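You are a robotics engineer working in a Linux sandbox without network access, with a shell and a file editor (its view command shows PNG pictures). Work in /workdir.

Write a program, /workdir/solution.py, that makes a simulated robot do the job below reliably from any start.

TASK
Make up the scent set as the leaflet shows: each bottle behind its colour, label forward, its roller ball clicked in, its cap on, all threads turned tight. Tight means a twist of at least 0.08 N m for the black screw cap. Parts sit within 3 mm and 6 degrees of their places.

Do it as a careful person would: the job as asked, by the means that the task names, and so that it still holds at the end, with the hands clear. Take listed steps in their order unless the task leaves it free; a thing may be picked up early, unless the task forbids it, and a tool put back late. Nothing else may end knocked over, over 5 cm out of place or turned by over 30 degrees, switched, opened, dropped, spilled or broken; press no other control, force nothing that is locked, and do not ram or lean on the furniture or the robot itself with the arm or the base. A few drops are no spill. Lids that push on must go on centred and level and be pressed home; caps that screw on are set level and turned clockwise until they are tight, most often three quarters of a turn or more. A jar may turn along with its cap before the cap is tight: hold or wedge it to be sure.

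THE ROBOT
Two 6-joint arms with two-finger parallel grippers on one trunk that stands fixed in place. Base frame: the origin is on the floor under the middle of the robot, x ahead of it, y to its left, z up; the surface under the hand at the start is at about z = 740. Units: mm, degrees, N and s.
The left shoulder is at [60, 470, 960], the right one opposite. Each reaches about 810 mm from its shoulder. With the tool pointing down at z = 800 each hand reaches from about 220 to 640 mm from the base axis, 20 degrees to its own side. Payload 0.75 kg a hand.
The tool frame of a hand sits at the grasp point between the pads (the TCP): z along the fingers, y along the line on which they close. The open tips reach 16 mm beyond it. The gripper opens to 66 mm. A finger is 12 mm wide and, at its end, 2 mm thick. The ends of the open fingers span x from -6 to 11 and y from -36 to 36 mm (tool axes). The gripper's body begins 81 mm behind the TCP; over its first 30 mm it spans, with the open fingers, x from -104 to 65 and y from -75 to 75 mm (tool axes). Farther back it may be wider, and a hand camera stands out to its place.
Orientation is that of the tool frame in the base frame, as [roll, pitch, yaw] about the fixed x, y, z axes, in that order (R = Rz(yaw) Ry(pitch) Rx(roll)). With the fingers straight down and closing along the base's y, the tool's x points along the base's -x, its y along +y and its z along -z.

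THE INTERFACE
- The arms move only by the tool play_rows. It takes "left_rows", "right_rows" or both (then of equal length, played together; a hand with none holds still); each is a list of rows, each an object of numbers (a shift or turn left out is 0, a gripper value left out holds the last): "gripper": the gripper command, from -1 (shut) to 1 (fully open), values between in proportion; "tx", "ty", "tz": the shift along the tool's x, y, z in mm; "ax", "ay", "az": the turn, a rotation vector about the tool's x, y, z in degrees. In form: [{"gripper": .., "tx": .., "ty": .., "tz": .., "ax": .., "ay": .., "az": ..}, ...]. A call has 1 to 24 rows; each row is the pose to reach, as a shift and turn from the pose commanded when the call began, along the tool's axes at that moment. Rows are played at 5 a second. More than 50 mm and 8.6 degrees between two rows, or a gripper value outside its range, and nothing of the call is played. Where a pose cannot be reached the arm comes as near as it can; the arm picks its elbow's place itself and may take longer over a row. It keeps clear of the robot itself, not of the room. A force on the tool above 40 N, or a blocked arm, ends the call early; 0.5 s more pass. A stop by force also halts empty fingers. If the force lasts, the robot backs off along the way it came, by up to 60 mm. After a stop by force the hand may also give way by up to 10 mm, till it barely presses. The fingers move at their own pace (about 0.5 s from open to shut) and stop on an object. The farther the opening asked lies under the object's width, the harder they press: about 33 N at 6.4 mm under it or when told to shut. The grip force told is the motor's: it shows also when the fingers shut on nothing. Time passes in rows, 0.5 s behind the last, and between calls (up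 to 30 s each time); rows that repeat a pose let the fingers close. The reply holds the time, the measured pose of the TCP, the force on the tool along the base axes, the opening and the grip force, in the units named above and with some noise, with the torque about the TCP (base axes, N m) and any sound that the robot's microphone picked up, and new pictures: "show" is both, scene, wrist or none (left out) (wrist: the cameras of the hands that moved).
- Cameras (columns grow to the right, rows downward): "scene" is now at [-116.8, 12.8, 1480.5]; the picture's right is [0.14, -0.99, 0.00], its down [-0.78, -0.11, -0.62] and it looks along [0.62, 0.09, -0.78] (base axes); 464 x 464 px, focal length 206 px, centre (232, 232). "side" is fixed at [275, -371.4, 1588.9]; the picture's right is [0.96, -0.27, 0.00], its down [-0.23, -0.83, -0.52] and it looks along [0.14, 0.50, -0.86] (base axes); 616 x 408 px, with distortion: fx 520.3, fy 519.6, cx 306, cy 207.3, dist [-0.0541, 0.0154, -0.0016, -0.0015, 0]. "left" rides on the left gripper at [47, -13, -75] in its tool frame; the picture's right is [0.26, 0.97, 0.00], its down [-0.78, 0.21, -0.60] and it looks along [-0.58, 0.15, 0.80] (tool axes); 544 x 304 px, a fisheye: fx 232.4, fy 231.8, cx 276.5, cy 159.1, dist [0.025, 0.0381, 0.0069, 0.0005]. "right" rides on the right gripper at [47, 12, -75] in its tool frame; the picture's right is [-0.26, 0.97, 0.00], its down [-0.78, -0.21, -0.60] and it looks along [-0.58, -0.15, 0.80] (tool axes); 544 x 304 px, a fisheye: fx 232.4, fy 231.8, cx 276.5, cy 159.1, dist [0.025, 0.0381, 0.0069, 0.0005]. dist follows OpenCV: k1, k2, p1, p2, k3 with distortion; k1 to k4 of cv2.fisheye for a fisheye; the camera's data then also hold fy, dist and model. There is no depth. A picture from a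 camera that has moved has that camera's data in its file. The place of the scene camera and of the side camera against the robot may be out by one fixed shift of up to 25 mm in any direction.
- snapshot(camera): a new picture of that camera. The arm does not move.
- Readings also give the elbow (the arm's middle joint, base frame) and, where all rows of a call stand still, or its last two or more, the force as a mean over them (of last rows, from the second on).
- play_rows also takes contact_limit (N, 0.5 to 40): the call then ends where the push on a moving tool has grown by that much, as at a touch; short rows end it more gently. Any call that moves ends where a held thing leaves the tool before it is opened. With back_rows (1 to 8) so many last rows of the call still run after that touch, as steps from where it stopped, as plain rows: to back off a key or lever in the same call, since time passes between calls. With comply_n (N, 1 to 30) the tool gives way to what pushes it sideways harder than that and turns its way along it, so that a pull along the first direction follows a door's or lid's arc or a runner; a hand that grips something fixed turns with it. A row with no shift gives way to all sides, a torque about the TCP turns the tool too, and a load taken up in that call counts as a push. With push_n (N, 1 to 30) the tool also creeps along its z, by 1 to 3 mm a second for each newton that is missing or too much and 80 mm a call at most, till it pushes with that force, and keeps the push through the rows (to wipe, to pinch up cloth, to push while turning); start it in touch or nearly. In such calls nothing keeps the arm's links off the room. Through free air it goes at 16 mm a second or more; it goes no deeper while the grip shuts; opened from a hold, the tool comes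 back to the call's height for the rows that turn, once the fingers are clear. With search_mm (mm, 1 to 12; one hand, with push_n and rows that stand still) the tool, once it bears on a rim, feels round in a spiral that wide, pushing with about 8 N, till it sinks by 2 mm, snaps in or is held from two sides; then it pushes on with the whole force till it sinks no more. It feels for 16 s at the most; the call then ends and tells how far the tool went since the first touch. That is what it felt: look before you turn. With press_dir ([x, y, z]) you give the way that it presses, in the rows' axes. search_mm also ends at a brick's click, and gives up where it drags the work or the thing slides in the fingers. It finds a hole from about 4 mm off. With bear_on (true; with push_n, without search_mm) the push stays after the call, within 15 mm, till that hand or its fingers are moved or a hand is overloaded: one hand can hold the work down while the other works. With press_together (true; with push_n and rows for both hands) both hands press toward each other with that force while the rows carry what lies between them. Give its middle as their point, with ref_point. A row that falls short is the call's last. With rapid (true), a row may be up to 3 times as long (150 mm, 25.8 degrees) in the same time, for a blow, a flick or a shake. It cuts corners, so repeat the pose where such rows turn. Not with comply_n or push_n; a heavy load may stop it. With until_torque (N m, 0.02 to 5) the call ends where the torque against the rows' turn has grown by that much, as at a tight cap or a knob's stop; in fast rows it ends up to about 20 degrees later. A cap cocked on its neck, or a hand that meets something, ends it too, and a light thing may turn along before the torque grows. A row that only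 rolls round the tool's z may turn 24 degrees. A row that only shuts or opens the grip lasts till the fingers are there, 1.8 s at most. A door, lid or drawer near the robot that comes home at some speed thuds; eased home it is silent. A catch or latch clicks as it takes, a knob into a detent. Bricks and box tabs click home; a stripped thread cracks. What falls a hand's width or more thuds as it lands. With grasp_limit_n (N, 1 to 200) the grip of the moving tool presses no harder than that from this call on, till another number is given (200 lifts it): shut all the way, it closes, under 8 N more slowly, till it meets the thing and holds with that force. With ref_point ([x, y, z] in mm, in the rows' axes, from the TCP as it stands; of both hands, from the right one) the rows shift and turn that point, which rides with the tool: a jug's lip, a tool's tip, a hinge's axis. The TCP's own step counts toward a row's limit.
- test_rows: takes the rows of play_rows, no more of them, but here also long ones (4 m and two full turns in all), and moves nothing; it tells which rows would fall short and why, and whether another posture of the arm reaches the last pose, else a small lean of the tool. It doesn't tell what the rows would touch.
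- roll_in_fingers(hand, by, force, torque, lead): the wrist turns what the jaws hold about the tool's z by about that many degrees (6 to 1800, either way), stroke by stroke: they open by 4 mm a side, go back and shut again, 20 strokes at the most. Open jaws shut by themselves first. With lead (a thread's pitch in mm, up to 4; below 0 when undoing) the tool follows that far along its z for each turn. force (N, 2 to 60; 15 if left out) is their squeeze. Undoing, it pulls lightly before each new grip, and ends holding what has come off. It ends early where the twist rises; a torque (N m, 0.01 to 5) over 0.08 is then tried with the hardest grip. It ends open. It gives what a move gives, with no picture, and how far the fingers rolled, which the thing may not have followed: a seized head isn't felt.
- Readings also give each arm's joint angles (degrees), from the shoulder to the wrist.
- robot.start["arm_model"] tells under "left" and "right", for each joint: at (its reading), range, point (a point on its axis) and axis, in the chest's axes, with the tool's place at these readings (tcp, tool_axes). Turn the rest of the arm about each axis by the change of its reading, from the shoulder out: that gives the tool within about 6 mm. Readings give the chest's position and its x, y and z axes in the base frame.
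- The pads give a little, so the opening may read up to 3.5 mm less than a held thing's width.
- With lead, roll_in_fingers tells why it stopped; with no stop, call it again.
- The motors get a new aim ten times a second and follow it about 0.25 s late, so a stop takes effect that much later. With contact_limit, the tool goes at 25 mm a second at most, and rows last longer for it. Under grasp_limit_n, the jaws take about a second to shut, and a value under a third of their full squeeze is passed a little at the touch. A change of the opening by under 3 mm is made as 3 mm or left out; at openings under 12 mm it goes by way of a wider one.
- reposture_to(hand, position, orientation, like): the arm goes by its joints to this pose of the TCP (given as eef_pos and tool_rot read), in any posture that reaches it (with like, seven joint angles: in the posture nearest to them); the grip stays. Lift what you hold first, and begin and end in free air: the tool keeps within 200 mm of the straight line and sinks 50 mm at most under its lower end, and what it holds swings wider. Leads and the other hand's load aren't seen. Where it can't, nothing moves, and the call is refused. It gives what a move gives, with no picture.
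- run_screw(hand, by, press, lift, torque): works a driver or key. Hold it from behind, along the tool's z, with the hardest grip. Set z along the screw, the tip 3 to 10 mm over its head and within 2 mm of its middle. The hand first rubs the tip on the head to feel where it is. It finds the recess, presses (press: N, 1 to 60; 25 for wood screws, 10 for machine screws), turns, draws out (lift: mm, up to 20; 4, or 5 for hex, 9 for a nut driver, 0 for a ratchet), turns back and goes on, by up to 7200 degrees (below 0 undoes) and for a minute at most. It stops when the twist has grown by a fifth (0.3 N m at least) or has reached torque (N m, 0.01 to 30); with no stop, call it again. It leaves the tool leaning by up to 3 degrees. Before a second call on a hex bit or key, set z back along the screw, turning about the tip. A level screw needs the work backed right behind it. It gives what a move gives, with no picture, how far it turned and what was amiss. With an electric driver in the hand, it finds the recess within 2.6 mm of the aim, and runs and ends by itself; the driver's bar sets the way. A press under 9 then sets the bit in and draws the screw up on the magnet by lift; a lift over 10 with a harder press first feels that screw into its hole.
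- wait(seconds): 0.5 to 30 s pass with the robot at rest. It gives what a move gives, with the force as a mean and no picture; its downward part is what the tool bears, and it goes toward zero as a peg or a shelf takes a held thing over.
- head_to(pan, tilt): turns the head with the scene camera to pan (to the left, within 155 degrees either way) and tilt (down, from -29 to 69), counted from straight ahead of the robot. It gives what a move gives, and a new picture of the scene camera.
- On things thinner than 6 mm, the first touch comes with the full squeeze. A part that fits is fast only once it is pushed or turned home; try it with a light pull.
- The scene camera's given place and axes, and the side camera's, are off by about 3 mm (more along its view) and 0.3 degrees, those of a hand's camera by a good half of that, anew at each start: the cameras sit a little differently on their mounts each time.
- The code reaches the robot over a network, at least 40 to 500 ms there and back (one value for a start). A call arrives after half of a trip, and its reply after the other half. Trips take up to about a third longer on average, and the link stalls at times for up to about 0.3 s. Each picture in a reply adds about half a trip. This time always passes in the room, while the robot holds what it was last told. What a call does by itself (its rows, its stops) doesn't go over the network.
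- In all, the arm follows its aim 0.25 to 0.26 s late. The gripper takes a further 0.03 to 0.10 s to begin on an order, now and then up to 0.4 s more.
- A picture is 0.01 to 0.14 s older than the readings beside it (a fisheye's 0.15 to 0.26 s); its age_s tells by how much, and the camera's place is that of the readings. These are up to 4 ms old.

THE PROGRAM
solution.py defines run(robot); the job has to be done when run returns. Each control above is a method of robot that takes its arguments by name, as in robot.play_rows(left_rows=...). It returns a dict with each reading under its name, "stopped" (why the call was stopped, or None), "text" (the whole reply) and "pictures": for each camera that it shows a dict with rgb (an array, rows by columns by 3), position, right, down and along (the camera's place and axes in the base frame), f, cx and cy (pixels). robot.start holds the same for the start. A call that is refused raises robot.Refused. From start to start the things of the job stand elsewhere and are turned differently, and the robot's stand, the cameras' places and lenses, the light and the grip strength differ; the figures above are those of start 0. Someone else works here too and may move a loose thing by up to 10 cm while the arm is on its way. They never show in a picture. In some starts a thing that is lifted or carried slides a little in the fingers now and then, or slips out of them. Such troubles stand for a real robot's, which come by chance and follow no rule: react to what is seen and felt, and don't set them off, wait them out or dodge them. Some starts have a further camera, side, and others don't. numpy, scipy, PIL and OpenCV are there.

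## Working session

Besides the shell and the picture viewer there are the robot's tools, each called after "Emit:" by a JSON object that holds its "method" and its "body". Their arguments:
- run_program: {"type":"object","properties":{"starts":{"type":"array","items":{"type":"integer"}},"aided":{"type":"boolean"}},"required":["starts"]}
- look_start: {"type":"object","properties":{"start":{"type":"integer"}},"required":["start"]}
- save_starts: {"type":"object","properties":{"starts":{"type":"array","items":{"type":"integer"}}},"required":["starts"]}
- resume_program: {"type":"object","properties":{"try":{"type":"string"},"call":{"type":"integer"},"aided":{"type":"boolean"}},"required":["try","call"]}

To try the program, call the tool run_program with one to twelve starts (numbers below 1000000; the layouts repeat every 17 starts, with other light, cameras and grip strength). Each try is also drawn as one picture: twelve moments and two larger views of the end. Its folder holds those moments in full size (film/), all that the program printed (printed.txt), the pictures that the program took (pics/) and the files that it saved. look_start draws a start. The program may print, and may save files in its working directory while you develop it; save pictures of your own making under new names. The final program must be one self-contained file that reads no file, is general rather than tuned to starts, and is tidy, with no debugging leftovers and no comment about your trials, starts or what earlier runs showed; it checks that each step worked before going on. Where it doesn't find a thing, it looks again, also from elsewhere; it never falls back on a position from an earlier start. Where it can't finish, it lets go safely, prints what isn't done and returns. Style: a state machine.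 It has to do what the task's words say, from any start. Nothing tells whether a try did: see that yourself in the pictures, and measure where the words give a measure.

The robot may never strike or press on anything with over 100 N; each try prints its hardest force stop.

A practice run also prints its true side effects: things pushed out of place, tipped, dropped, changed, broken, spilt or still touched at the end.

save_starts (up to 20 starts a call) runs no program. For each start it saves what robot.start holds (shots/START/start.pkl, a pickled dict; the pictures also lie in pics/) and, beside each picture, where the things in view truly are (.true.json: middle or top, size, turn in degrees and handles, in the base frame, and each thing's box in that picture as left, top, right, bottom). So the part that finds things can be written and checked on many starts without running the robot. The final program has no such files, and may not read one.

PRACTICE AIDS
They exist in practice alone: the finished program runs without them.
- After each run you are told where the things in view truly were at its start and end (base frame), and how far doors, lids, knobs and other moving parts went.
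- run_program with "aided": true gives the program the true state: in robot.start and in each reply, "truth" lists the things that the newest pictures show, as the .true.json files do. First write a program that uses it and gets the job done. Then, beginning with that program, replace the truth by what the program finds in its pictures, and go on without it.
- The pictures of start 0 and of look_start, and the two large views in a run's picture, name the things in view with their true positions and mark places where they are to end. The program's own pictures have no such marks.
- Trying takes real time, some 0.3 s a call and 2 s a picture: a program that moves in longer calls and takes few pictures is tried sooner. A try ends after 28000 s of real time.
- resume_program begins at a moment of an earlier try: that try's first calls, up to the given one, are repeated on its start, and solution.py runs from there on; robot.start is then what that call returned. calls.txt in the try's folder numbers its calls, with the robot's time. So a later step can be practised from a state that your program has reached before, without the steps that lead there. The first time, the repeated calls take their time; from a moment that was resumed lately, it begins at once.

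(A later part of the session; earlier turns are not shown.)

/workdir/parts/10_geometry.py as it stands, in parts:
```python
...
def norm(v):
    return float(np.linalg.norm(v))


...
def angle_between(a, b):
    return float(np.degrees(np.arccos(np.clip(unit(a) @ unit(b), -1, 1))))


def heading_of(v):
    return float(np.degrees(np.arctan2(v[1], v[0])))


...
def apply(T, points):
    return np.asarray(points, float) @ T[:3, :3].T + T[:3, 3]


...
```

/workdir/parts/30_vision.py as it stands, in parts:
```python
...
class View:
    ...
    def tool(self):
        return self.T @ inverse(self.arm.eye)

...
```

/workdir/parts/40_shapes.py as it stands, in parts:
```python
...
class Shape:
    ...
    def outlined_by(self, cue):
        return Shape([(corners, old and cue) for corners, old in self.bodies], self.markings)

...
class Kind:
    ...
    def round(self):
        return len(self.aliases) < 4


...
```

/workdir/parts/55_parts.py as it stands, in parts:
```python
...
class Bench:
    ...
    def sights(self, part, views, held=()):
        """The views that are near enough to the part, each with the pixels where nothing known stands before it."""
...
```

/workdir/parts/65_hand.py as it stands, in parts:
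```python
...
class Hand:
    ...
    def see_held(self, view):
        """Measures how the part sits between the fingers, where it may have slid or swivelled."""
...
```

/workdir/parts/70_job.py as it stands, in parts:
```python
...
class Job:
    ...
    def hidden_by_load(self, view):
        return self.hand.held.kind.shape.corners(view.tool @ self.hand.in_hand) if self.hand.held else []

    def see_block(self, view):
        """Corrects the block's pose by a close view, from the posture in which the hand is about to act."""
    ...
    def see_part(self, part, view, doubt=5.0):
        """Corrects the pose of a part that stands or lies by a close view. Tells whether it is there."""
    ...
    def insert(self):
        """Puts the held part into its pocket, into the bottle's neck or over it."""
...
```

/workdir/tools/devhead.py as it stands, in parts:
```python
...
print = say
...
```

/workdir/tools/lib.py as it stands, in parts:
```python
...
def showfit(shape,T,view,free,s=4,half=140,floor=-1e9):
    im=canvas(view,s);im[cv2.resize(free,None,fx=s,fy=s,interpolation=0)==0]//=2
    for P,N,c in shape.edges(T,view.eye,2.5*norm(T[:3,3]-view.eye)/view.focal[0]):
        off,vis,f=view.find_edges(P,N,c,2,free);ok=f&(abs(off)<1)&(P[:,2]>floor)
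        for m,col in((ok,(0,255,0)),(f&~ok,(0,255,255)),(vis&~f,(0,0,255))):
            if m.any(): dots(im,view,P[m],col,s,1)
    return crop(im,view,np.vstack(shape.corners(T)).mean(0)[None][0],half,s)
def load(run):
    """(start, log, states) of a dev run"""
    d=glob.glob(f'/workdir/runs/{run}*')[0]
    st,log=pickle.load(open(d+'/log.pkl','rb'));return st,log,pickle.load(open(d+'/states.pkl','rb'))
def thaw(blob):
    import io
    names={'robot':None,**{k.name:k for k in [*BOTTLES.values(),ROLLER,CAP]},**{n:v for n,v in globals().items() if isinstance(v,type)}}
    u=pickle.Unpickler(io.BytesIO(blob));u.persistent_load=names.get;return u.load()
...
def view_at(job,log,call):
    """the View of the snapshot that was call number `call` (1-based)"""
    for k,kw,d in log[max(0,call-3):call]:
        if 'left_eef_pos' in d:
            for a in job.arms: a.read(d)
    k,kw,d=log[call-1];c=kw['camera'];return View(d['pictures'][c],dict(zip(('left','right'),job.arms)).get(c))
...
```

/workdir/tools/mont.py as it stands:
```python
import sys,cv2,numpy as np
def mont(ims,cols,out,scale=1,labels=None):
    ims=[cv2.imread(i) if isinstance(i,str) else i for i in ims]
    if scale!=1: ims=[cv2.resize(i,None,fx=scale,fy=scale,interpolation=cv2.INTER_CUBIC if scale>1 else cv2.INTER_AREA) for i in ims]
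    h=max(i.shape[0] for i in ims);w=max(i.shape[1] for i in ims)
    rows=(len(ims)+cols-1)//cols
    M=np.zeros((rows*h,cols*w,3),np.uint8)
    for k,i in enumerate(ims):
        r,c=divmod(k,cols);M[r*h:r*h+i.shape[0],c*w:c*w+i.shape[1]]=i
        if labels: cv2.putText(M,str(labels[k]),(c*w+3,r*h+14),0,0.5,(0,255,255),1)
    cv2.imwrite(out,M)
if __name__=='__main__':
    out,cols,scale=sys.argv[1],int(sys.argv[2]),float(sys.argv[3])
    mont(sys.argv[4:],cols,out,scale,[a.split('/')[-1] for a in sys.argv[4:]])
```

Emit:
{"method": "run_program", "body": {"starts": [1], "aided": true}}

```text
start 1: the program ran to its end; ended at 2300 s after 1362 calls; force stops 0; side effects: none; picture: runs/024_start1/film.png
truly, at the start (base frame, mm): marble tester block middle [476.0, 85.0, 769.0], turned 153.0 degrees; pink scent bottle middle [474.0, 265.0, 790.0], turned -101.0 degrees; green scent bottle middle [558.0, 184.0, 790.0], turned -89.0 degrees; purple scent bottle middle [468.0, 190.0, 790.0], turned -85.0 degrees; orange scent bottle middle [564.0, 259.0, 790.0], turned -98.0 degrees; roller ball middle [421.0, -162.0, 768.0], turned -94.0 degrees; black screw cap middle [407.0, -226.0, 769.0], turned -94.0 degrees; roller ball middle [465.0, -165.0, 768.0], turned -94.0 degrees; black screw cap middle [456.0, -242.0, 769.0], turned -94.0 degrees; roller ball middle [509.0, -169.0, 768.0], turned -94.0 degrees; black screw cap middle [507.0, -234.0, 769.0], turned -94.0 degrees; roller ball middle [553.0, -172.0, 768.0], turned -94.0 degrees; black screw cap middle [556.0, -249.0, 769.0], turned -94.0 degrees; blue work board middle [500.0, 13.0, 752.0], turned -94.0 degrees
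truly, at the end (base frame, mm): marble tester block middle [256.0, -32.0, 757.0], turned 93.0 degrees; pink scent bottle middle [251.0, -114.0, 787.0], turned 93.0 degrees; green scent bottle middle [248.0, -59.0, 787.0], turned 93.0 degrees; purple scent bottle middle [247.0, -5.0, 787.0], turned 93.0 degrees; orange scent bottle middle [244.0, 49.0, 787.0], turned 93.0 degrees; roller ball middle [251.0, -114.0, 829.0], turned -35.0 degrees; black screw cap middle [251.0, -114.0, 829.0], turned -180.0 degrees; roller ball middle [248.0, -59.0, 829.0], turned -22.0 degrees; black screw cap middle [248.0, -59.0, 829.0], turned 165.0 degrees; roller ball middle [247.0, -5.0, 829.0], turned -46.0 degrees; black screw cap middle [247.0, -5.0, 829.0], turned 168.0 degrees; roller ball middle [244.0, 49.0, 829.0], turned -51.0 degrees; black screw cap middle [244.0, 49.0, 829.0], turned -164.0 degrees; yellow t-shirt middle [686.0, -468.0, 778.0], its own corners (two of the hem, then the upper outer ends) [[769.0, -465.0, 745.0], [697.0, -472.0, 745.0], [650.0, -362.0, 745.0], [739.0, -546.0, 745.0]], the middle of its top edge [604.0, -437.0, 747.0], 20% lying open; white washing tub middle [691.0, -458.0, 775.0], turned 86.0 degrees; towel middle [712.0, 434.0, 766.0], its own corners [[710.0, 341.0, 743.0], [773.0, 424.0, 743.0], [772.0, 542.0, 743.0], [653.0, 361.0, 773.0]], 20% lying open
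```

```bash
cd /workdir; cut -c1-170 runs/024*/out.txt | grep -v "== choose" | head -330
```

```text
[0] == orient None t=0 real 0
[3] board 0.41
[3] == locate_block None t=6 real 7
[4] locate None 0.29 [496.  94. 782.] 155.0
[6] match 0.61 [-22.5 -12.5   0.    0.    0.    0. ]
[6] block 1 [-0.4   0.06 -0.03 -1.63 -0.48 -0.33] [483.51  90.68 786.72]
[8] block 2 [-0.46  0.1  -0.04 -1.49 -0.43 -0.34] [483.34  90.24 786.35]
[10] block 3 [-0.35  0.07 -0.1  -1.79 -0.09 -0.09] [482.92  91.97 786.16]
[13] match 0.62 [-10.   -25.     0.    -0.54   1.3    1.99]
[13] block 4 [ 0.58 -0.07 -0.33 -0.08 -2.62  1.84] [481.42  90.13 786.24]
[15] block 5 [ 0.63 -0.01 -0.37 -0.53 -2.64  2.11] [482.93  88.89 785.9 ]
[17] block 6 [ 0.62  0.05 -0.39 -0.59 -2.74  2.03] [483.32  89.   785.67]
[17] == take_stock None t=34 real 45
[24] found cap [ 418.85 -221.96  767.7 ] 0 [ 0. -3.]
[24] found cap [ 468.53 -236.9   768.38] 0 [ 0. -3.]
[24] found cap [ 519.57 -228.02  769.1 ] 0 [ 0. -3.]
[24] found cap [ 569.83 -243.18  768.94] 0 [ 0. -2.]
[24] found roller ball [ 432.39 -156.33  768.41] 0 [0.]
[24] found roller ball [ 476.24 -158.91  769.33] 0 [0.]
[24] found roller ball [ 564.15 -165.76  767.95] 0 [0.]
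[24] found roller ball [ 519.87 -162.85  767.93] 0 [0.]
[33] found pink bottle [480.88 271.62 788.53] 0 [ 0.55 -1.    0.   -0.77]
[33] found green bottle [566.24 190.52 789.59] 0 [ 1.   -0.64  0.   -1.  ]
[33] found purple bottle [475.31 195.79 790.02] 0 [ 0.61 -0.7   0.   -1.  ]
[33] found orange bottle [571.98 265.84 789.05] 0 [ 1.81 -1.    0.   -0.58]
[33] == slide_block None t=69 real 91
[36]   block 0.97 [-0.22  0.4   0.36 -0.   -0.   -0.03]
[41]   drag 1 24 [468.46  85.38 150.5 ] 785.97 16.68 4.63 0.92 [-1.32  1.1  -0.4 ]
[43]   drag 3 24 [452.21  81.02 147.37] 785.84 16.87 5.65 0.94 [-1.26  1.61 -0.69]
[45]   drag 4 24 [435.43  73.98 143.72] 785.7 18.86 5.95 0.95 [-1.64  2.18 -0.47]
[47]   drag 6 24 [404.82  60.96 136.91] 785.74 32.15 4.79 0.96 [-0.97  3.78 -0.45]
[49]   drag 9 24 [381.61  56.04 129.18] 784.81 21.63 4.61 0.88 [-0.11  6.46 -0.73]
[51]   drag 11 24 [368.12  52.91 125.42] 782.7 20.3 5.2 0.95 [ 0.39  5.29 -0.87]
[53]   drag 13 24 [342.41  35.84 118.17] 782.03 32.38 4.28 0.82 [-1.43  8.03 -0.47]
[55]   drag 16 24 [325.97  24.76 111.71] 781.21 19.97 4.91 0.84 [-3.81 10.74 -2.46]
[57]   drag 17 24 [321.71  18.14 112.18] 779.44 8.93 6.27 0.9 [-2.34  7.08  0.04]
[59]   drag 18 24 [301.25   2.15 103.89] 777.39 26.78 5.53 0.92 [-1.44  5.96 -0.25]
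[61]   drag 21 24 [289.17  -7.24  97.51] 776.26 17.83 6.42 0.92 [-0.61  4.5  -0.22]
[63]   drag 22 24 [275.71 -15.72  93.6 ] 775.46 16.42 6.91 0.94 [-0.32  2.78  0.11]
[65]   drag 23 24 [272.22 -18.06  92.8 ] 774.32 2.28 8.21 0.93 [ 0.08  2.38 -0.21]
[67]   drag 23 24 [273.51 -17.86  93.02] 774.01 0.33 9.66 0.95 [ 0.29  2.35 -0.28]
[69]   drag 23 24 [273.31 -17.91  93.1 ] 774.26 0.33 11.08 0.94 [ 0.22  2.28 -0.21]
[71]   drag 23 24 [273.23 -18.52  92.94] 774.09 0.5 12.44 0.92 [ 0.11  2.21 -0.31]
[73]   drag 23 24 [273.2  -18.1   93.03] 774.1 0.13 13.84 0.95 [ 0.08  2.39 -0.29]
[75]   drag 23 24 [268.68 -21.36  92.55] 774.07 5.35 14.55 0.96 [-0.18  3.1  -0.21]
[80] match 0.77 [ 0.    0.    0.    0.55  1.06 -0.01]
[80] block 1 [-0.2   0.13 -0.06 -1.96 -0.61 -0.16] [269.91 -21.94 774.02]
[82] block 2 [-0.21  0.11 -0.04 -1.94 -0.61 -0.18] [269.47 -21.94 773.93]
[84] block 3 [-0.21  0.09 -0.   -1.94 -0.61 -0.15] [269.52 -21.67 773.79]
[87] match 0.76 [ 0.    2.5   0.    0.51  0.28 -0.  ]
[87] block 4 [ 0.83 -0.13  0.05 -0.85 -3.06  2.93] [267.5  -20.72 773.69]
[89] block 5 [ 0.84 -0.12  0.06 -0.84 -3.    2.96] [266.96 -20.77 773.57]
[91] block 6 [ 0.83 -0.1   0.02 -0.81 -2.94  2.97] [267.01 -20.76 773.46]
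[91] == examine pink t=148 real 268
[94]   see pink bottle 0.99 [-1.42 -0.7   1.73 -0.    0.   -0.78]
[94] examine [ 1.55 -1.    0.   -0.77]
[94] == fetch pink t=156 real 277
[96]   see pink bottle 0.95 [ 0.11 -1.06  0.39 -0.   -0.    1.66]
[100] took pink bottle left 27.0 [19.59 -0.18 54.96] [19.71  0.   55.02]
[101] == insert pink t=168 real 292
[106]   held 0.78 0.78 [ 0.03 -0.42  2.1   0.44 -0.67  0.67]
[106]   block 0.88 [ 0.39  0.5  -0.26  0.   -0.   -0.36]
[110]   above [-0.39 -0.48  0.43]
[111]   dipped [-0.97 -0.79 24.15] 9.7
[112]   above [-0.04 -0.19 -0.39]
[113]   dipped [ 0.18 -0.27 24.22] 11.6
[114]   above [-0.57  0.33  0.5 ]
[115]   dipped [-0.82  1.15 18.1 ] 5.1
[115] == seat_bottle pink t=192 real 331
[121]   see pink bottle 0.93 [ 0.32  0.34  0.8  -0.   -0.   -0.21]
[121] == fetch green t=198 real 345
[124]   see green bottle 1.0 [-1.39 -0.51  1.11  0.   -0.    2.42]
[134] took green bottle left 27.0 [-0.58 -0.38 59.7 ] [ 1.  0. 59.]
[135] == insert green t=221 real 374
[138]   held 0.79 0.92 [ 0.53 -1.32 -1.28  1.15 -0.17 -1.17]
[138]   block 0.87 [-0.7  -0.43  0.16 -0.    0.    0.52]
[140]   above [ 0.4  -0.58  1.96]
[141]   dipped [-0.16 -0.84 23.36] 7.8
[145]   above [ 0.38 -0.18 -1.03]
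[146]   dipped [ 1.43 -0.71 25.46] 10.0
[153]   above [ 0.19 -0.88  0.77]
[154]   dipped [-2.01  0.88 17.94] 3.7
[154] == seat_bottle green t=252 real 427
[160]   see green bottle 0.88 [ 0.12  0.67  0.5  -0.    0.    0.5 ]
[160] == fetch purple t=258 real 441
[163]   see purple bottle 0.98 [-0.5   0.13  0.51  0.   -0.    4.42]
[166] took purple bottle left 27.0 [ 1.82  0.1  59.94] [ 1.  0. 59.]
[167] == insert purple t=272 real 460
[170]   held 0.85 0.85 [-0.3  -0.23 -0.96  0.12  0.03 -0.34]
[170]   block 0.92 [ 0.22  0.11  0.43 -0.   -0.   -0.16]
[175]   above [-0.06  0.51 -0.19]
[176]   dipped [-1.07  0.74 16.71] 4.4
[176] == seat_bottle purple t=289 real 491
[182]   see purple bottle 0.93 [ 0.18  0.12  0.86 -0.   -0.    0.29]
[182] == fetch orange t=295 real 502
[185]   see orange bottle 1.0 [-2.58 -0.26  0.72  0.   -0.    4.15]
[189] took orange bottle left 27.0 [ 0.14 -0.02 60.23] [ 1.  0. 59.]
[190] == insert orange t=310 real 522
[193]   held 0.99 0.99 [-0.05 -0.27 -0.96  0.3   0.08 -0.16]
[193]   block 0.92 [-0.54 -0.04  0.46 -0.   -0.   -0.18]
[194]   above [-0.44  0.56  0.42]
[195]   dipped [-1.48  0.83 17.82] 4.7
[195] == seat_bottle orange t=321 real 540
[201]   see orange bottle 0.96 [ 0.06  0.24  0.83 -0.   -0.   -0.35]
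[201] == fetch pink t=328 real 553
[204]   see roller ball 0.74 [-1.11 -0.62 -0.22  0.   -0.    0.  ]
[209] took roller ball right 14.3 [ 0.69  0.01 25.18] [ 1.  -0.  26.5]
[210] == insert pink t=343 real 577
[212]   held 0.35 0.52 [ 3.38 -0.14  1.72  0.09  6.2   0.  ]
[212]   block 0.88 [ 0.46 -1.06 -0.27  0.    0.    0.2 ]
[212]   see pink bottle 0.67 [-0.1  -0.3  -0.33 -0.   -0.    0.98]
[218]   above [-0.11  0.16 -1.06]
[219]   dipped [-0.23 -0.7   4.68] 7.8
[219] == click_roller pink t=357 real 600
[220]   press [-0.03  0.09 -0.01] 5.3 
[221]   press [ 0.37  0.29 -0.11] 14.6 
[222]   press [ 0.41  0.07 -0.4 ] 20.4 
[223]   press [-1.52 -4.53 -9.91] 14.3 
[224]   press [-1.4  -4.76 -9.91] 20.0 
[225]   press [-1.37 -5.   -9.91] 25.5 
[226]   press [-1.23 -5.1  -9.9 ] 31.5 
[227]   press [-1.02 -5.3  -9.7 ] 37.3 
[231]   block 0.94 [ 0.01  0.8  -0.07  0.    0.   -0.04]
[231]   see pink bottle 0.45 [ 0.43 -0.47 -0.1   0.   -0.    0.12]
[231]   on bottle 0.46 [-0.34 -0.12 -1.33  0.   -0.   -0.  ] bottle [ 0.22  0.05  0.46 -0.   -0.    0.77]
[231] Trouble in click_roller: the roller ball has not clicked in
[231] == recover pink t=369 real 632
[232] == click_roller pink t=371 real 634
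[234]   block 0.99 [ 0.03  0.66 -0.28  0.   -0.    0.03]
[234]   see pink bottle 0.79 [-0.14 -0.25  0.01 -0.   -0.    0.44]
[234]   on bottle 0.9 [-0.2  -0.37  1.12  0.   -0.    0.  ] bottle [ 0.08 -0.21  0.48 -0.   -0.    1.21]
[237]   took 14.3 [ 0.67 -0.04 25.75] [  61.48   22.86  101.49   -0.55   56.06 -160.  ]
[238]   press [-0.12 -0.24 -0.12] 7.2 
[239] HEARD snap
[239]   press [-0.16 -0.33 -1.36] 11.8 snap
[243]   block 0.97 [ 0.22  0.12 -0.45  0.   -0.   -0.01]
[243]   see pink bottle 0.79 [-0.54 -0.68  0.04  0.   -0.   -1.55]
[243]   on bottle 0.94 [ 0.02  0.01 -0.34 -0.   -0.   -0.  ] bottle [-0.46 -0.89  0.52 -0.   -0.   -0.34]
[243] == fetch green t=386 real 660
[246]   see roller ball 0.88 [-1.04 -0.74 -0.49  0.   -0.    0.  ]
[251] took roller ball right 14.3 [ 1.83 -0.04 27.41] [ 1.   0.  26.5]
[252] == insert green t=402 real 684
[254]   held 0.7 0.7 [-0.01 -0.01  0.17  0.06 -0.72 -0.02]
[254]   block 1.0 [-0.26 -0.79  0.15  0.    0.   -0.06]
[254]   see green bottle 0.9 [ 0.07 -0.37 -0.23 -0.   -0.   -1.71]
[255]   above [ 0.22 -0.63 -0.57]
[256]   dipped [-0.32 -2.15  1.41] 3.8
[256] == click_roller green t=409 real 698
[257]   press [ 0.1  0.  -0.1] 6.5 
[258]   press [ 0.03  0.65 -0.58] 13.9 
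[259]   press [ 0.22  0.71 -1.09] 19.9 
[260]   press [-0.14 -0.37 -4.25] 21.6 
[261] HEARD snap
[261]   press [ 0.04 -0.22 -5.76] 26.4 snap
[265]   block 0.87 [ 0.17  0.57  0.37  0.   -0.   -0.04]
[265]   see green bottle 0.76 [-0.46 -1.11 -0.18  0.   -0.    1.62]
[265]   on bottle 0.66 [ 0.06 -0.06 -0.47  0.    0.    0.  ] bottle [-0.27 -0.82  0.09 -0.   -0.    0.41]
[265] == fetch purple t=418 real 721
[267]   see roller ball 0.96 [-0.41  0.36 -0.08  0.    0.    0.  ]
[270] took roller ball right 14.6 [ 5.2   0.02 27.34] [ 3.81 -0.   26.2 ]
[271] == insert purple t=427 real 735
[273]   held 0.53 0.53 [-1.04  0.05 -0.    0.02 -0.31 -0.01]
[273]   block 0.97 [-0.16 -0.63 -0.13 -0.    0.    0.15]
[273]   see purple bottle 0.79 [ 0.12 -1.29 -0.29  0.   -0.   -3.93]
[276]   above [-0.53  0.24  0.63]
[277]   dipped [-1.02 -0.77 -0.11] 5.1
[277] == click_roller purple t=438 real 758
[278]   press [ 0.23  0.45 -0.17] 5.6 
[279]   press [ 0.31  0.69 -0.26] 13.0 
[280] HEARD snap
[280]   press [ 0.49  0.61 -1.5 ] 17.4 snap
[284]   block 0.98 [-0.39  0.14  0.43  0.   -0.   -0.09]
[284]   see purple bottle 0.41 [-0.41 -0.1  -0.14  0.   -0.   -0.96]
[284]   on bottle 0.78 [-0.26  0.1  -0.41 -0.   -0.    0.  ] bottle [ 0.3  -1.18  0.56 -0.   -0.   -3.64]
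[284] == fetch orange t=444 real 773
[286]   see roller ball 0.95 [-0.95  0.63  0.19 -0.    0.    0.  ]
[290] took roller ball right 14.6 [ 6.7  -0.02 26.28] [ 7.1  0.  26.7]
[291] == insert orange t=456 real 791
[293]   held 0.79 0.79 [-0.02  0.02  0.09 -0.01 -0.26 -0.  ]
[293]   block 0.95 [-0.49 -0.32 -0.1  -0.    0.   -0.23]
[293]   see orange bottle 0.79 [ 0.06 -1.49 -0.6   0.    0.   -0.55]
[302]   above [ 1.17 -1.07  0.32]
[303]   dipped [ 2.25 -0.95  6.34] 8.8
[310]   above [-0.63  0.02  0.97]
[311]   dipped [-0.79 -0.55  6.23] 8.2
[313]   above [0.11 0.3  1.8 ]
[314]   dipped [0.13 0.09 6.35] 7.4
[314] Trouble in insert: the roller ball does not go into its place
[314] == recover orange t=492 real 850
[315] == insert orange t=494 real 853
[317]   held 0.65 0.65 [ 0.04  0.03  0.04 -0.06 -0.37  0.04]
[317]   block 0.95 [-0.17 -0.13 -0.12 -0.    0.    0.06]
[317]   see orange bottle 0.76 [ 0.21  0.63  0.04  0.    0.   -0.31]
[318]   above [-0.13  0.34 -0.51]
[319]   dipped [-0.48  0.27  6.16] 8.8
[321]   above [0.3  0.47 0.83]
[322]   dipped [0.67 0.44 6.22] 9.1
[323]   above [ 0.31 -0.08  1.7 ]
[324]   dipped [0.53 0.16 6.37] 8.2
[324] Trouble in insert: the roller ball does not go into its place
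[324] == recover orange t=506 real 873
[325] == insert orange t=508 real 876
[327]   held 0.6 0.6 [ 0.04  0.04 -0.01 -0.04 -0.14  0.02]
[327]   block 0.89 [-0.11  0.01 -0.08 -0.    0.   -0.28]
[327]   see orange bottle 0.81 [ 0.03  0.21 -0.16  0.    0.    0.05]
[330]   above [-0.07  0.13  1.34]
[331]   dipped [0.15 0.77 6.41] 9.2
[340]   above [ 0.75  0.37 -1.16]
[341]   dipped [1.2  0.99 6.15] 7.8
[350]   above [-0.08 -0.34 -0.1 ]
[351]   dipped [-0.14  0.41  6.13] 8.6
[351] Trouble in insert: the roller ball does not go into its place
[351] == recover orange t=542 real 939
[352] == set_down orange t=543 real 943
[354]   held 0.62 0.62 [ 0.17 -0.04  0.06  0.12 -0.14 -0.13]
[357]   above [-1.04 -0.19 -1.3 ]
[358]   dipped [0.32 0.47 0.59] 8.6
[361] == fetch orange t=557 real 969
[363]   see roller ball 1.0 [ 0.94 -0.69  0.06  0.   -0.    0.  ]
[366] took roller ball right 14.6 [ 4.04 -0.01 26.53] [ 3.81 -0.   26.2 ]
[367] == insert orange t=566 real 981
[369]   held 0.78 0.78 [-0.06 -0.19 -0.05  0.17 -0.21 -0.08]
[369]   block 0.96 [ 0.72  0.71 -0.08 -0.    0.    0.4 ]
[369]   see orange bottle 0.8 [-0.12  0.34  0.15  0.   -0.   -1.63]
[371]   above [-0.15 -0.04 -0.4 ]
[372]   dipped [-0.22 -0.19  5.79] 7.3
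[373]   above [-0.09  0.15  0.4 ]
[374]   dipped [0.04 0.01 5.4 ] 4.3
[376]   above [-0.45  0.07  0.37]
[377]   dipped [-0.79 -1.41 -0.35] 2.6
[377] == click_roller orange t=582 real 1010
[378]   press [ 0.92  0.69 -0.06] 5.2 
[379]   press [ 0.82  0.59 -0.56] 10.7 
[380] HEARD snap
[380]   press [ 0.6  -0.24 -1.92] 16.4 snap
[384]   block 0.98 [ 0.1  -0.15  0.01 -0.   -0.    0.17]
[384]   see orange bottle 0.68 [ 0.03  0.14 -0.03 -0.   -0.    2.85]
[384]   on bottle 0.89 [-0.04 -0.35 -0.62  0.    0.    0.  ] bottle [0.27 0.08 0.22 0.   0.   0.06]
[384] == fetch pink t=589 real 1025
[386]   see cap 0.95 [-0.28 -0.09  0.18  0.   -0.   -0.  ]
[390] took cap right 23.4 [ 0.84  0.14 31.4 ] [ 1. -0. 31.]
[391] == insert pink t=599 real 1043
[393]   held 0.9 0.9 [-0.07 -0.1  -0.41 -0.36  0.84 -0.01]
[393]   block 0.89 [ 0.47 -0.23 -0.14  0.    0.   -0.09]
[393]   see pink bottle 0.81 [-0.35  0.   -0.06  0.   -0.   -2.06]
[400]   above [ 0.12 -0.14  0.16]
[401]   dipped [-0.82 -1.39  5.84] 3.6
[404] == screw_cap pink t=618 real 1085
[406]   block 1.0 [ 0.01  0.61 -0.35  0.   -0.   -0.01]
[406]   see pink bottle 0.56 [ 1.09  1.22  0.04 -0.   -0.    4.78]
[406]   on bottle 0.93 [-0.51 -0.21  6.96 -0.   -0.   -0.  ] bottle [ 0.28  0.33  0.5  -0.   -0.    2.38]
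[409]   took 23.4 [ 0.28 -0.09 31.92] [  61.6    22.51  100.47   -0.54   57.75 -159.79]
[415] == screw_cap pink t=643 real 1137
[419]   block 0.97 [-0.19  0.16 -0.29  0.   -0.    0.08]
[419]   see pink bottle 0.31 [-0.2  -0.08  0.01 -0.   -0.   -2.89]
[419]   on bottle 0.98 [-0.4  -0.37  5.16 -0.    0.   -0.  ] bottle [ 0.28  0.33  0.5  -0.   -0.    2.38]
[422]   took 23.9 [ 1.27  0.06 31.63] [  61.38   22.45  101.12   -0.03   56.92 -160.16]
[428] == screw_cap pink t=678 real 1196
[432]   block 1.0 [ 0.15 -0.1  -0.22  0.   -0.   -0.02]
[432]   see pink bottle 0.44 [-1.41 -1.14  0.05  0.    0.   -2.73]
[432]   on bottle 0.96 [-0.87 -0.84  2.71  0.    0.    0.  ] bottle [ 0.28  0.33  0.5  -0.   -0.    2.38]
[435]   took 23.4 [-0.27  0.1  30.99] [  61.26   22.63  101.57   -0.06   55.88 -160.27]
[438] STOPPED play_rows stopped in row 12 (right hand): the torque grew by the amount asked; the commanded pose is now the measured one
[439] STOPPED play_rows stopped in row 3 (right hand): the torque grew by the amount asked; the commanded pose is now the measured one
[440] STOPPED play_rows stopped in row 3 (right hand): the torque grew by the amount asked; the commanded pose is now the measured one
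[441] STOPPED play_rows stopped in row 3 (right hand): the torque grew by the amount asked; the commanded pose is now the measured one
[442] STOPPED play_rows stopped in row 4 (right hand): the torque grew by the amount asked; the commanded pose is now the measured one
[443] STOPPED play_rows stopped in row 3 (right hand): the torque grew by the amount asked; the commanded pose is now the measured one
[447] == screw_cap pink t=720 real 1284
[451]   block 0.94 [ 0.02 -0.88 -0.22  0.   -0.   -0.01]
[451]   see pink bottle 0.5 [-1.43 -0.5  -0.06 -0.    0.    1.78]
[451]   on bottle 0.92 [-0.51 -0.18 -1.06 -0.   -0.   -0.  ] bottle [ 0.28  0.33  0.5  -0.   -0.    2.38]
[456]   took 23.4 [ 0.29  0.08 31.97] [  61.55   22.01  103.33   -0.73   53.33 -161.21]
[458] STOPPED play_rows stopped in row 3 (right hand): the torque grew by the amount asked; the commanded pose is now the measured one
[459] STOPPED play_rows stopped in row 3 (right hand): the torque grew by the amount asked; the commanded pose is now the measured one
[460] STOPPED play_rows stopped in row 4 (right hand): the torque grew by the amount asked; the commanded pose is now the measured one
[461] STOPPED play_rows stopped in row 4 (right hand): the torque grew by the amount asked; the commanded pose is now the measured one
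[462] STOPPED play_rows stopped in row 4 (right hand): the torque grew by the amount asked; the commanded pose is now the measured one
[463] STOPPED play_rows stopped in row 7 (right hand): the held thing left the tool; the commanded pose is now the measured one
[463] Trouble in screw_cap: the right arm fell short: stopped in row 7 (right hand): the held thing left the tool; the commanded pose is now the measured one
[463] == recover pink t=751 real 1333
[466] == screw_cap pink t=756 real 1342
[468]   block 0.98 [-0.12  0.21  0.12  0.   -0.    0.12]
[468]   see pink bottle 0.56 [-0.07 -0.27  0.01  0.   -0.   -8.02]
[468]   on bottle 0.98 [-0.25 -0.68 -0.74  0.    0.    0.  ] bottle [ 0.21  0.07  0.51 -0.   -0.   -5.65]
[471]   took 23.4 [-0.56  0.33 31.04] [  61.13   21.97  103.52    0.05   52.88 -157.78]
[473] STOPPED play_rows stopped in row 3 (right hand): the torque grew by the amount asked; the commanded pose is now the measured one
[474] STOPPED play_rows stopped in row 4 (right hand): the torque grew by the amount asked; the commanded pose is now the measured one
[475] STOPPED play_rows stopped in row 6 (right hand): the held thing left the tool; the commanded pose is now the measured one
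[475] Trouble in screw_cap: the right arm fell short: stopped in row 6 (right hand): the held thing left the tool; the commanded pose is now the measured one
[475] == recover pink t=770 real 1370
[478] == screw_cap pink t=774 real 1379
[480]   block 0.91 [ 0.1   0.05  0.2   0.   -0.    0.03]
[480]   see pink bottle 0.69 [ 2.05  0.6  -0.06 -0.   -0.   -1.4 ]
[480]   on bottle 0.84 [-0.95 -0.9   2.08  0.    0.   -0.  ] bottle [ 2.27  0.67  0.45 -0.   -0.   -7.05]
[483]   took 23.4 [-0.36  0.39 31.42] [  60.85   21.89  102.86    0.47   53.81 -158.77]
[485] STOPPED play_rows stopped in row 3 (right hand): the torque grew by the amount asked; the commanded pose is now the measured one
[486] STOPPED play_rows stopped in row 3 (right hand): the torque grew by the amount asked; the commanded pose is now the measured one
[487] STOPPED play_rows stopped in row 3 (right hand): the torque grew by the amount asked; the commanded pose is now the measured one
[488] STOPPED play_rows stopped in row 3 (right hand): the torque grew by the amount asked; the commanded pose is now the measured one
[489] STOPPED play_rows stopped in row 5 (right hand): the held thing left the tool; the commanded pose is now the measured one
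[489] Trouble in screw_cap: the right arm fell short: stopped in row 5 (right hand): the held thing left the tool; the commanded pose is now the measured one
[489] == recover pink t=789 real 1410
[492] == screw_cap pink t=792 real 1418
[494]   block 0.86 [-0.02  0.2   0.15  0.   -0.   -0.1 ]
[494]   see pink bottle 0.56 [-2.09  0.03  0.03  0.    0.    5.44]
[494]   on bottle 1.0 [-0.21 -0.36 -0.75  0.    0.   -0.  ] bottle [ 0.18  0.69  0.48 -0.   -0.   -1.61]
[497]   took 23.4 [ 0.03  0.33 31.47] [  60.96   22.76  102.      0.7    54.9  -158.08]
[499] STOPPED play_rows stopped in row 9 (right hand): the held thing left the tool; the commanded pose is now the measured one
[499] Trouble in screw_cap: the right arm fell short: stopped in row 9 (right hand): the held thing left the tool; the commanded pose is now the measured one
[499] == recover pink t=804 real 1438
[502] == screw_cap pink t=808 real 1445
[504]   block 0.91 [ 0.13 -0.19  0.23  0.   -0.    0.04]
[504]   see pink bottle 0.62 [-0.38 -1.36  0.01  0.   -0.    3.81]
[504]   on bottle 0.91 [-0.02  0.27 -1.33 -0.   -0.   -0.  ] bottle [-0.2  -0.67  0.49 -0.   -0.    2.2 ]
[507]   took 23.4 [ 0.11  0.07 30.79] [  61.28   23.28  101.36    0.03   55.86 -157.91]
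[509] STOPPED play_rows stopped in row 3 (right hand): the torque grew by the amount asked; the commanded pose is now the measured one
[510] STOPPED play_rows stopped in row 4 (right hand): the torque grew by the amount asked; the commanded pose is now the measured one
[511] STOPPED play_rows stopped in row 4 (right hand): the torque grew by the amount asked; the commanded pose is now the measured one
[512] STOPPED play_rows stopped in row 8 (right hand): the held thing left the tool; the commanded pose is now the measured one
[512] Trouble in screw_cap: the right arm fell short: stopped in row 8 (right hand): the held thing left the tool; the commanded pose is now the measured one
[512] == recover pink t=822 real 1479
[515] == screw_cap pink t=826 real 1486
[517]   block 0.94 [-0.45  0.06  0.1   0.   -0.    0.1 ]
[517]   see pink bottle 0.62 [-1.19 -0.55  0.07  0.    0.    3.74]
[517]   on bottle 0.93 [ 0.93  0.43 -2.23 -0.    0.    0.  ] bottle [-1.39 -1.22  0.56 -0.   -0.    5.94]
[520]   took 23.4 [-0.55 -0.33 32.3 ] [  61.9    22.95  101.73   -1.75   55.57 -158.05]
[522] STOPPED play_rows stopped in row 3 (right hand): the torque grew by the amount asked; the commanded pose is now the measured one
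[523] STOPPED play_rows stopped in row 3 (right hand): the torque grew by the amount asked; the commanded pose is now the measured one
[524] STOPPED play_rows stopped in row 4 (right hand): the torque grew by the amount asked; the commanded pose is now the measured one
```

```bash
cd /workdir && cat > tools/t_ins.py <<'E'
import sys; sys.path.insert(0,'/workdir/tools')
from lib import *
run=sys.argv[1]; ims=[]
st,log,S=load(run)
def near(d,name,p):
    ts=[t for t in d.get('truth',[]) if name in t['name'] and 'centre' in t]
    return min(ts,key=lambda t:norm(np.array(t['centre'])-p)) if ts else None
for call in map(int,sys.argv[2:]):
    job=thaw([s for s in S if s[0]<call][-1][2]); v=view_at(job,log,call); hand=job.hand
    hand.see_held(v); job.see_block(v); b=job.bench.stacks[job.colour][0]; job.see_part(b,v,1.5)
    T=v.tool@hand.in_hand; d=log[call-1][2]
    tb=near(d,job.colour,b.middle); tr=near(d,job.kind.name.split()[0],T[:3,3]); tk=near(d,'marble',T[:3,3])
    est=apply(T,Z*job.kind.height/2)-b.middle; tru=np.array(tr['centre'])-tb['centre']
    print(call,job.colour,'est',est,'true',tru,'err',est-tru,'tilt est',round(angle_between(T[:3,2],Z),1),'true',tr['tilt'],'| bottle-block err',(b.middle-apply(job.bench.block,-Z*17))-(np.array(tb['centre'])-tk['centre']), 'cam heading',round(heading_of(v.tool[:3,0])))
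    free=job.bench.sights(b,[v],job.hidden_by_load(v))[0][1]
    ims.append(showfit(job.kind.shape.outlined_by('any'),T,v,v.free,s=5,half=170)); ims.append(showfit(b.kind.shape,b.T,v,free,s=5,half=170))
cv2.imwrite('/workdir/v/a.png',np.hstack([np.vstack(ims[i:i+2]) for i in range(0,len(ims),2)]))
E
python3 tools/t_ins.py 024 212 254 273 293 369 | grep -v "^  "
```

```text
212 pink est [-1.12 -3.87 85.52] true [-1. -1. 88.] err [-0.12 -2.87 -2.48] tilt est 6.1 true 1 | bottle-block err [0.57 0.37 0.3 ] cam heading -103
254 green est [ 2.66  0.7  83.6 ] true [ 3.  0. 84.] err [-0.34  0.7  -0.4 ] tilt est 1.2 true 1 | bottle-block err [ 0.18 -0.42  0.85] cam heading -102
273 purple est [ 2.45  1.99 83.8 ] true [ 3.  0. 85.] err [-0.55  1.99 -1.2 ] tilt est 0.9 true 1 | bottle-block err [-0.02 -0.94 -0.11] cam heading -102
293 orange est [ 1.3   1.92 82.16] true [ 1.  0. 83.] err [ 0.3   1.92 -0.84] tilt est 1.2 true 1 | bottle-block err [-0.12 -1.01 -0.7 ] cam heading -102
369 orange est [ 1.77 -1.33 82.62] true [ 2. -3. 85.] err [-0.23  1.67 -2.38] tilt est 1.3 true 1 | bottle-block err [-0.25 -0.85  0.33] cam heading -104
```

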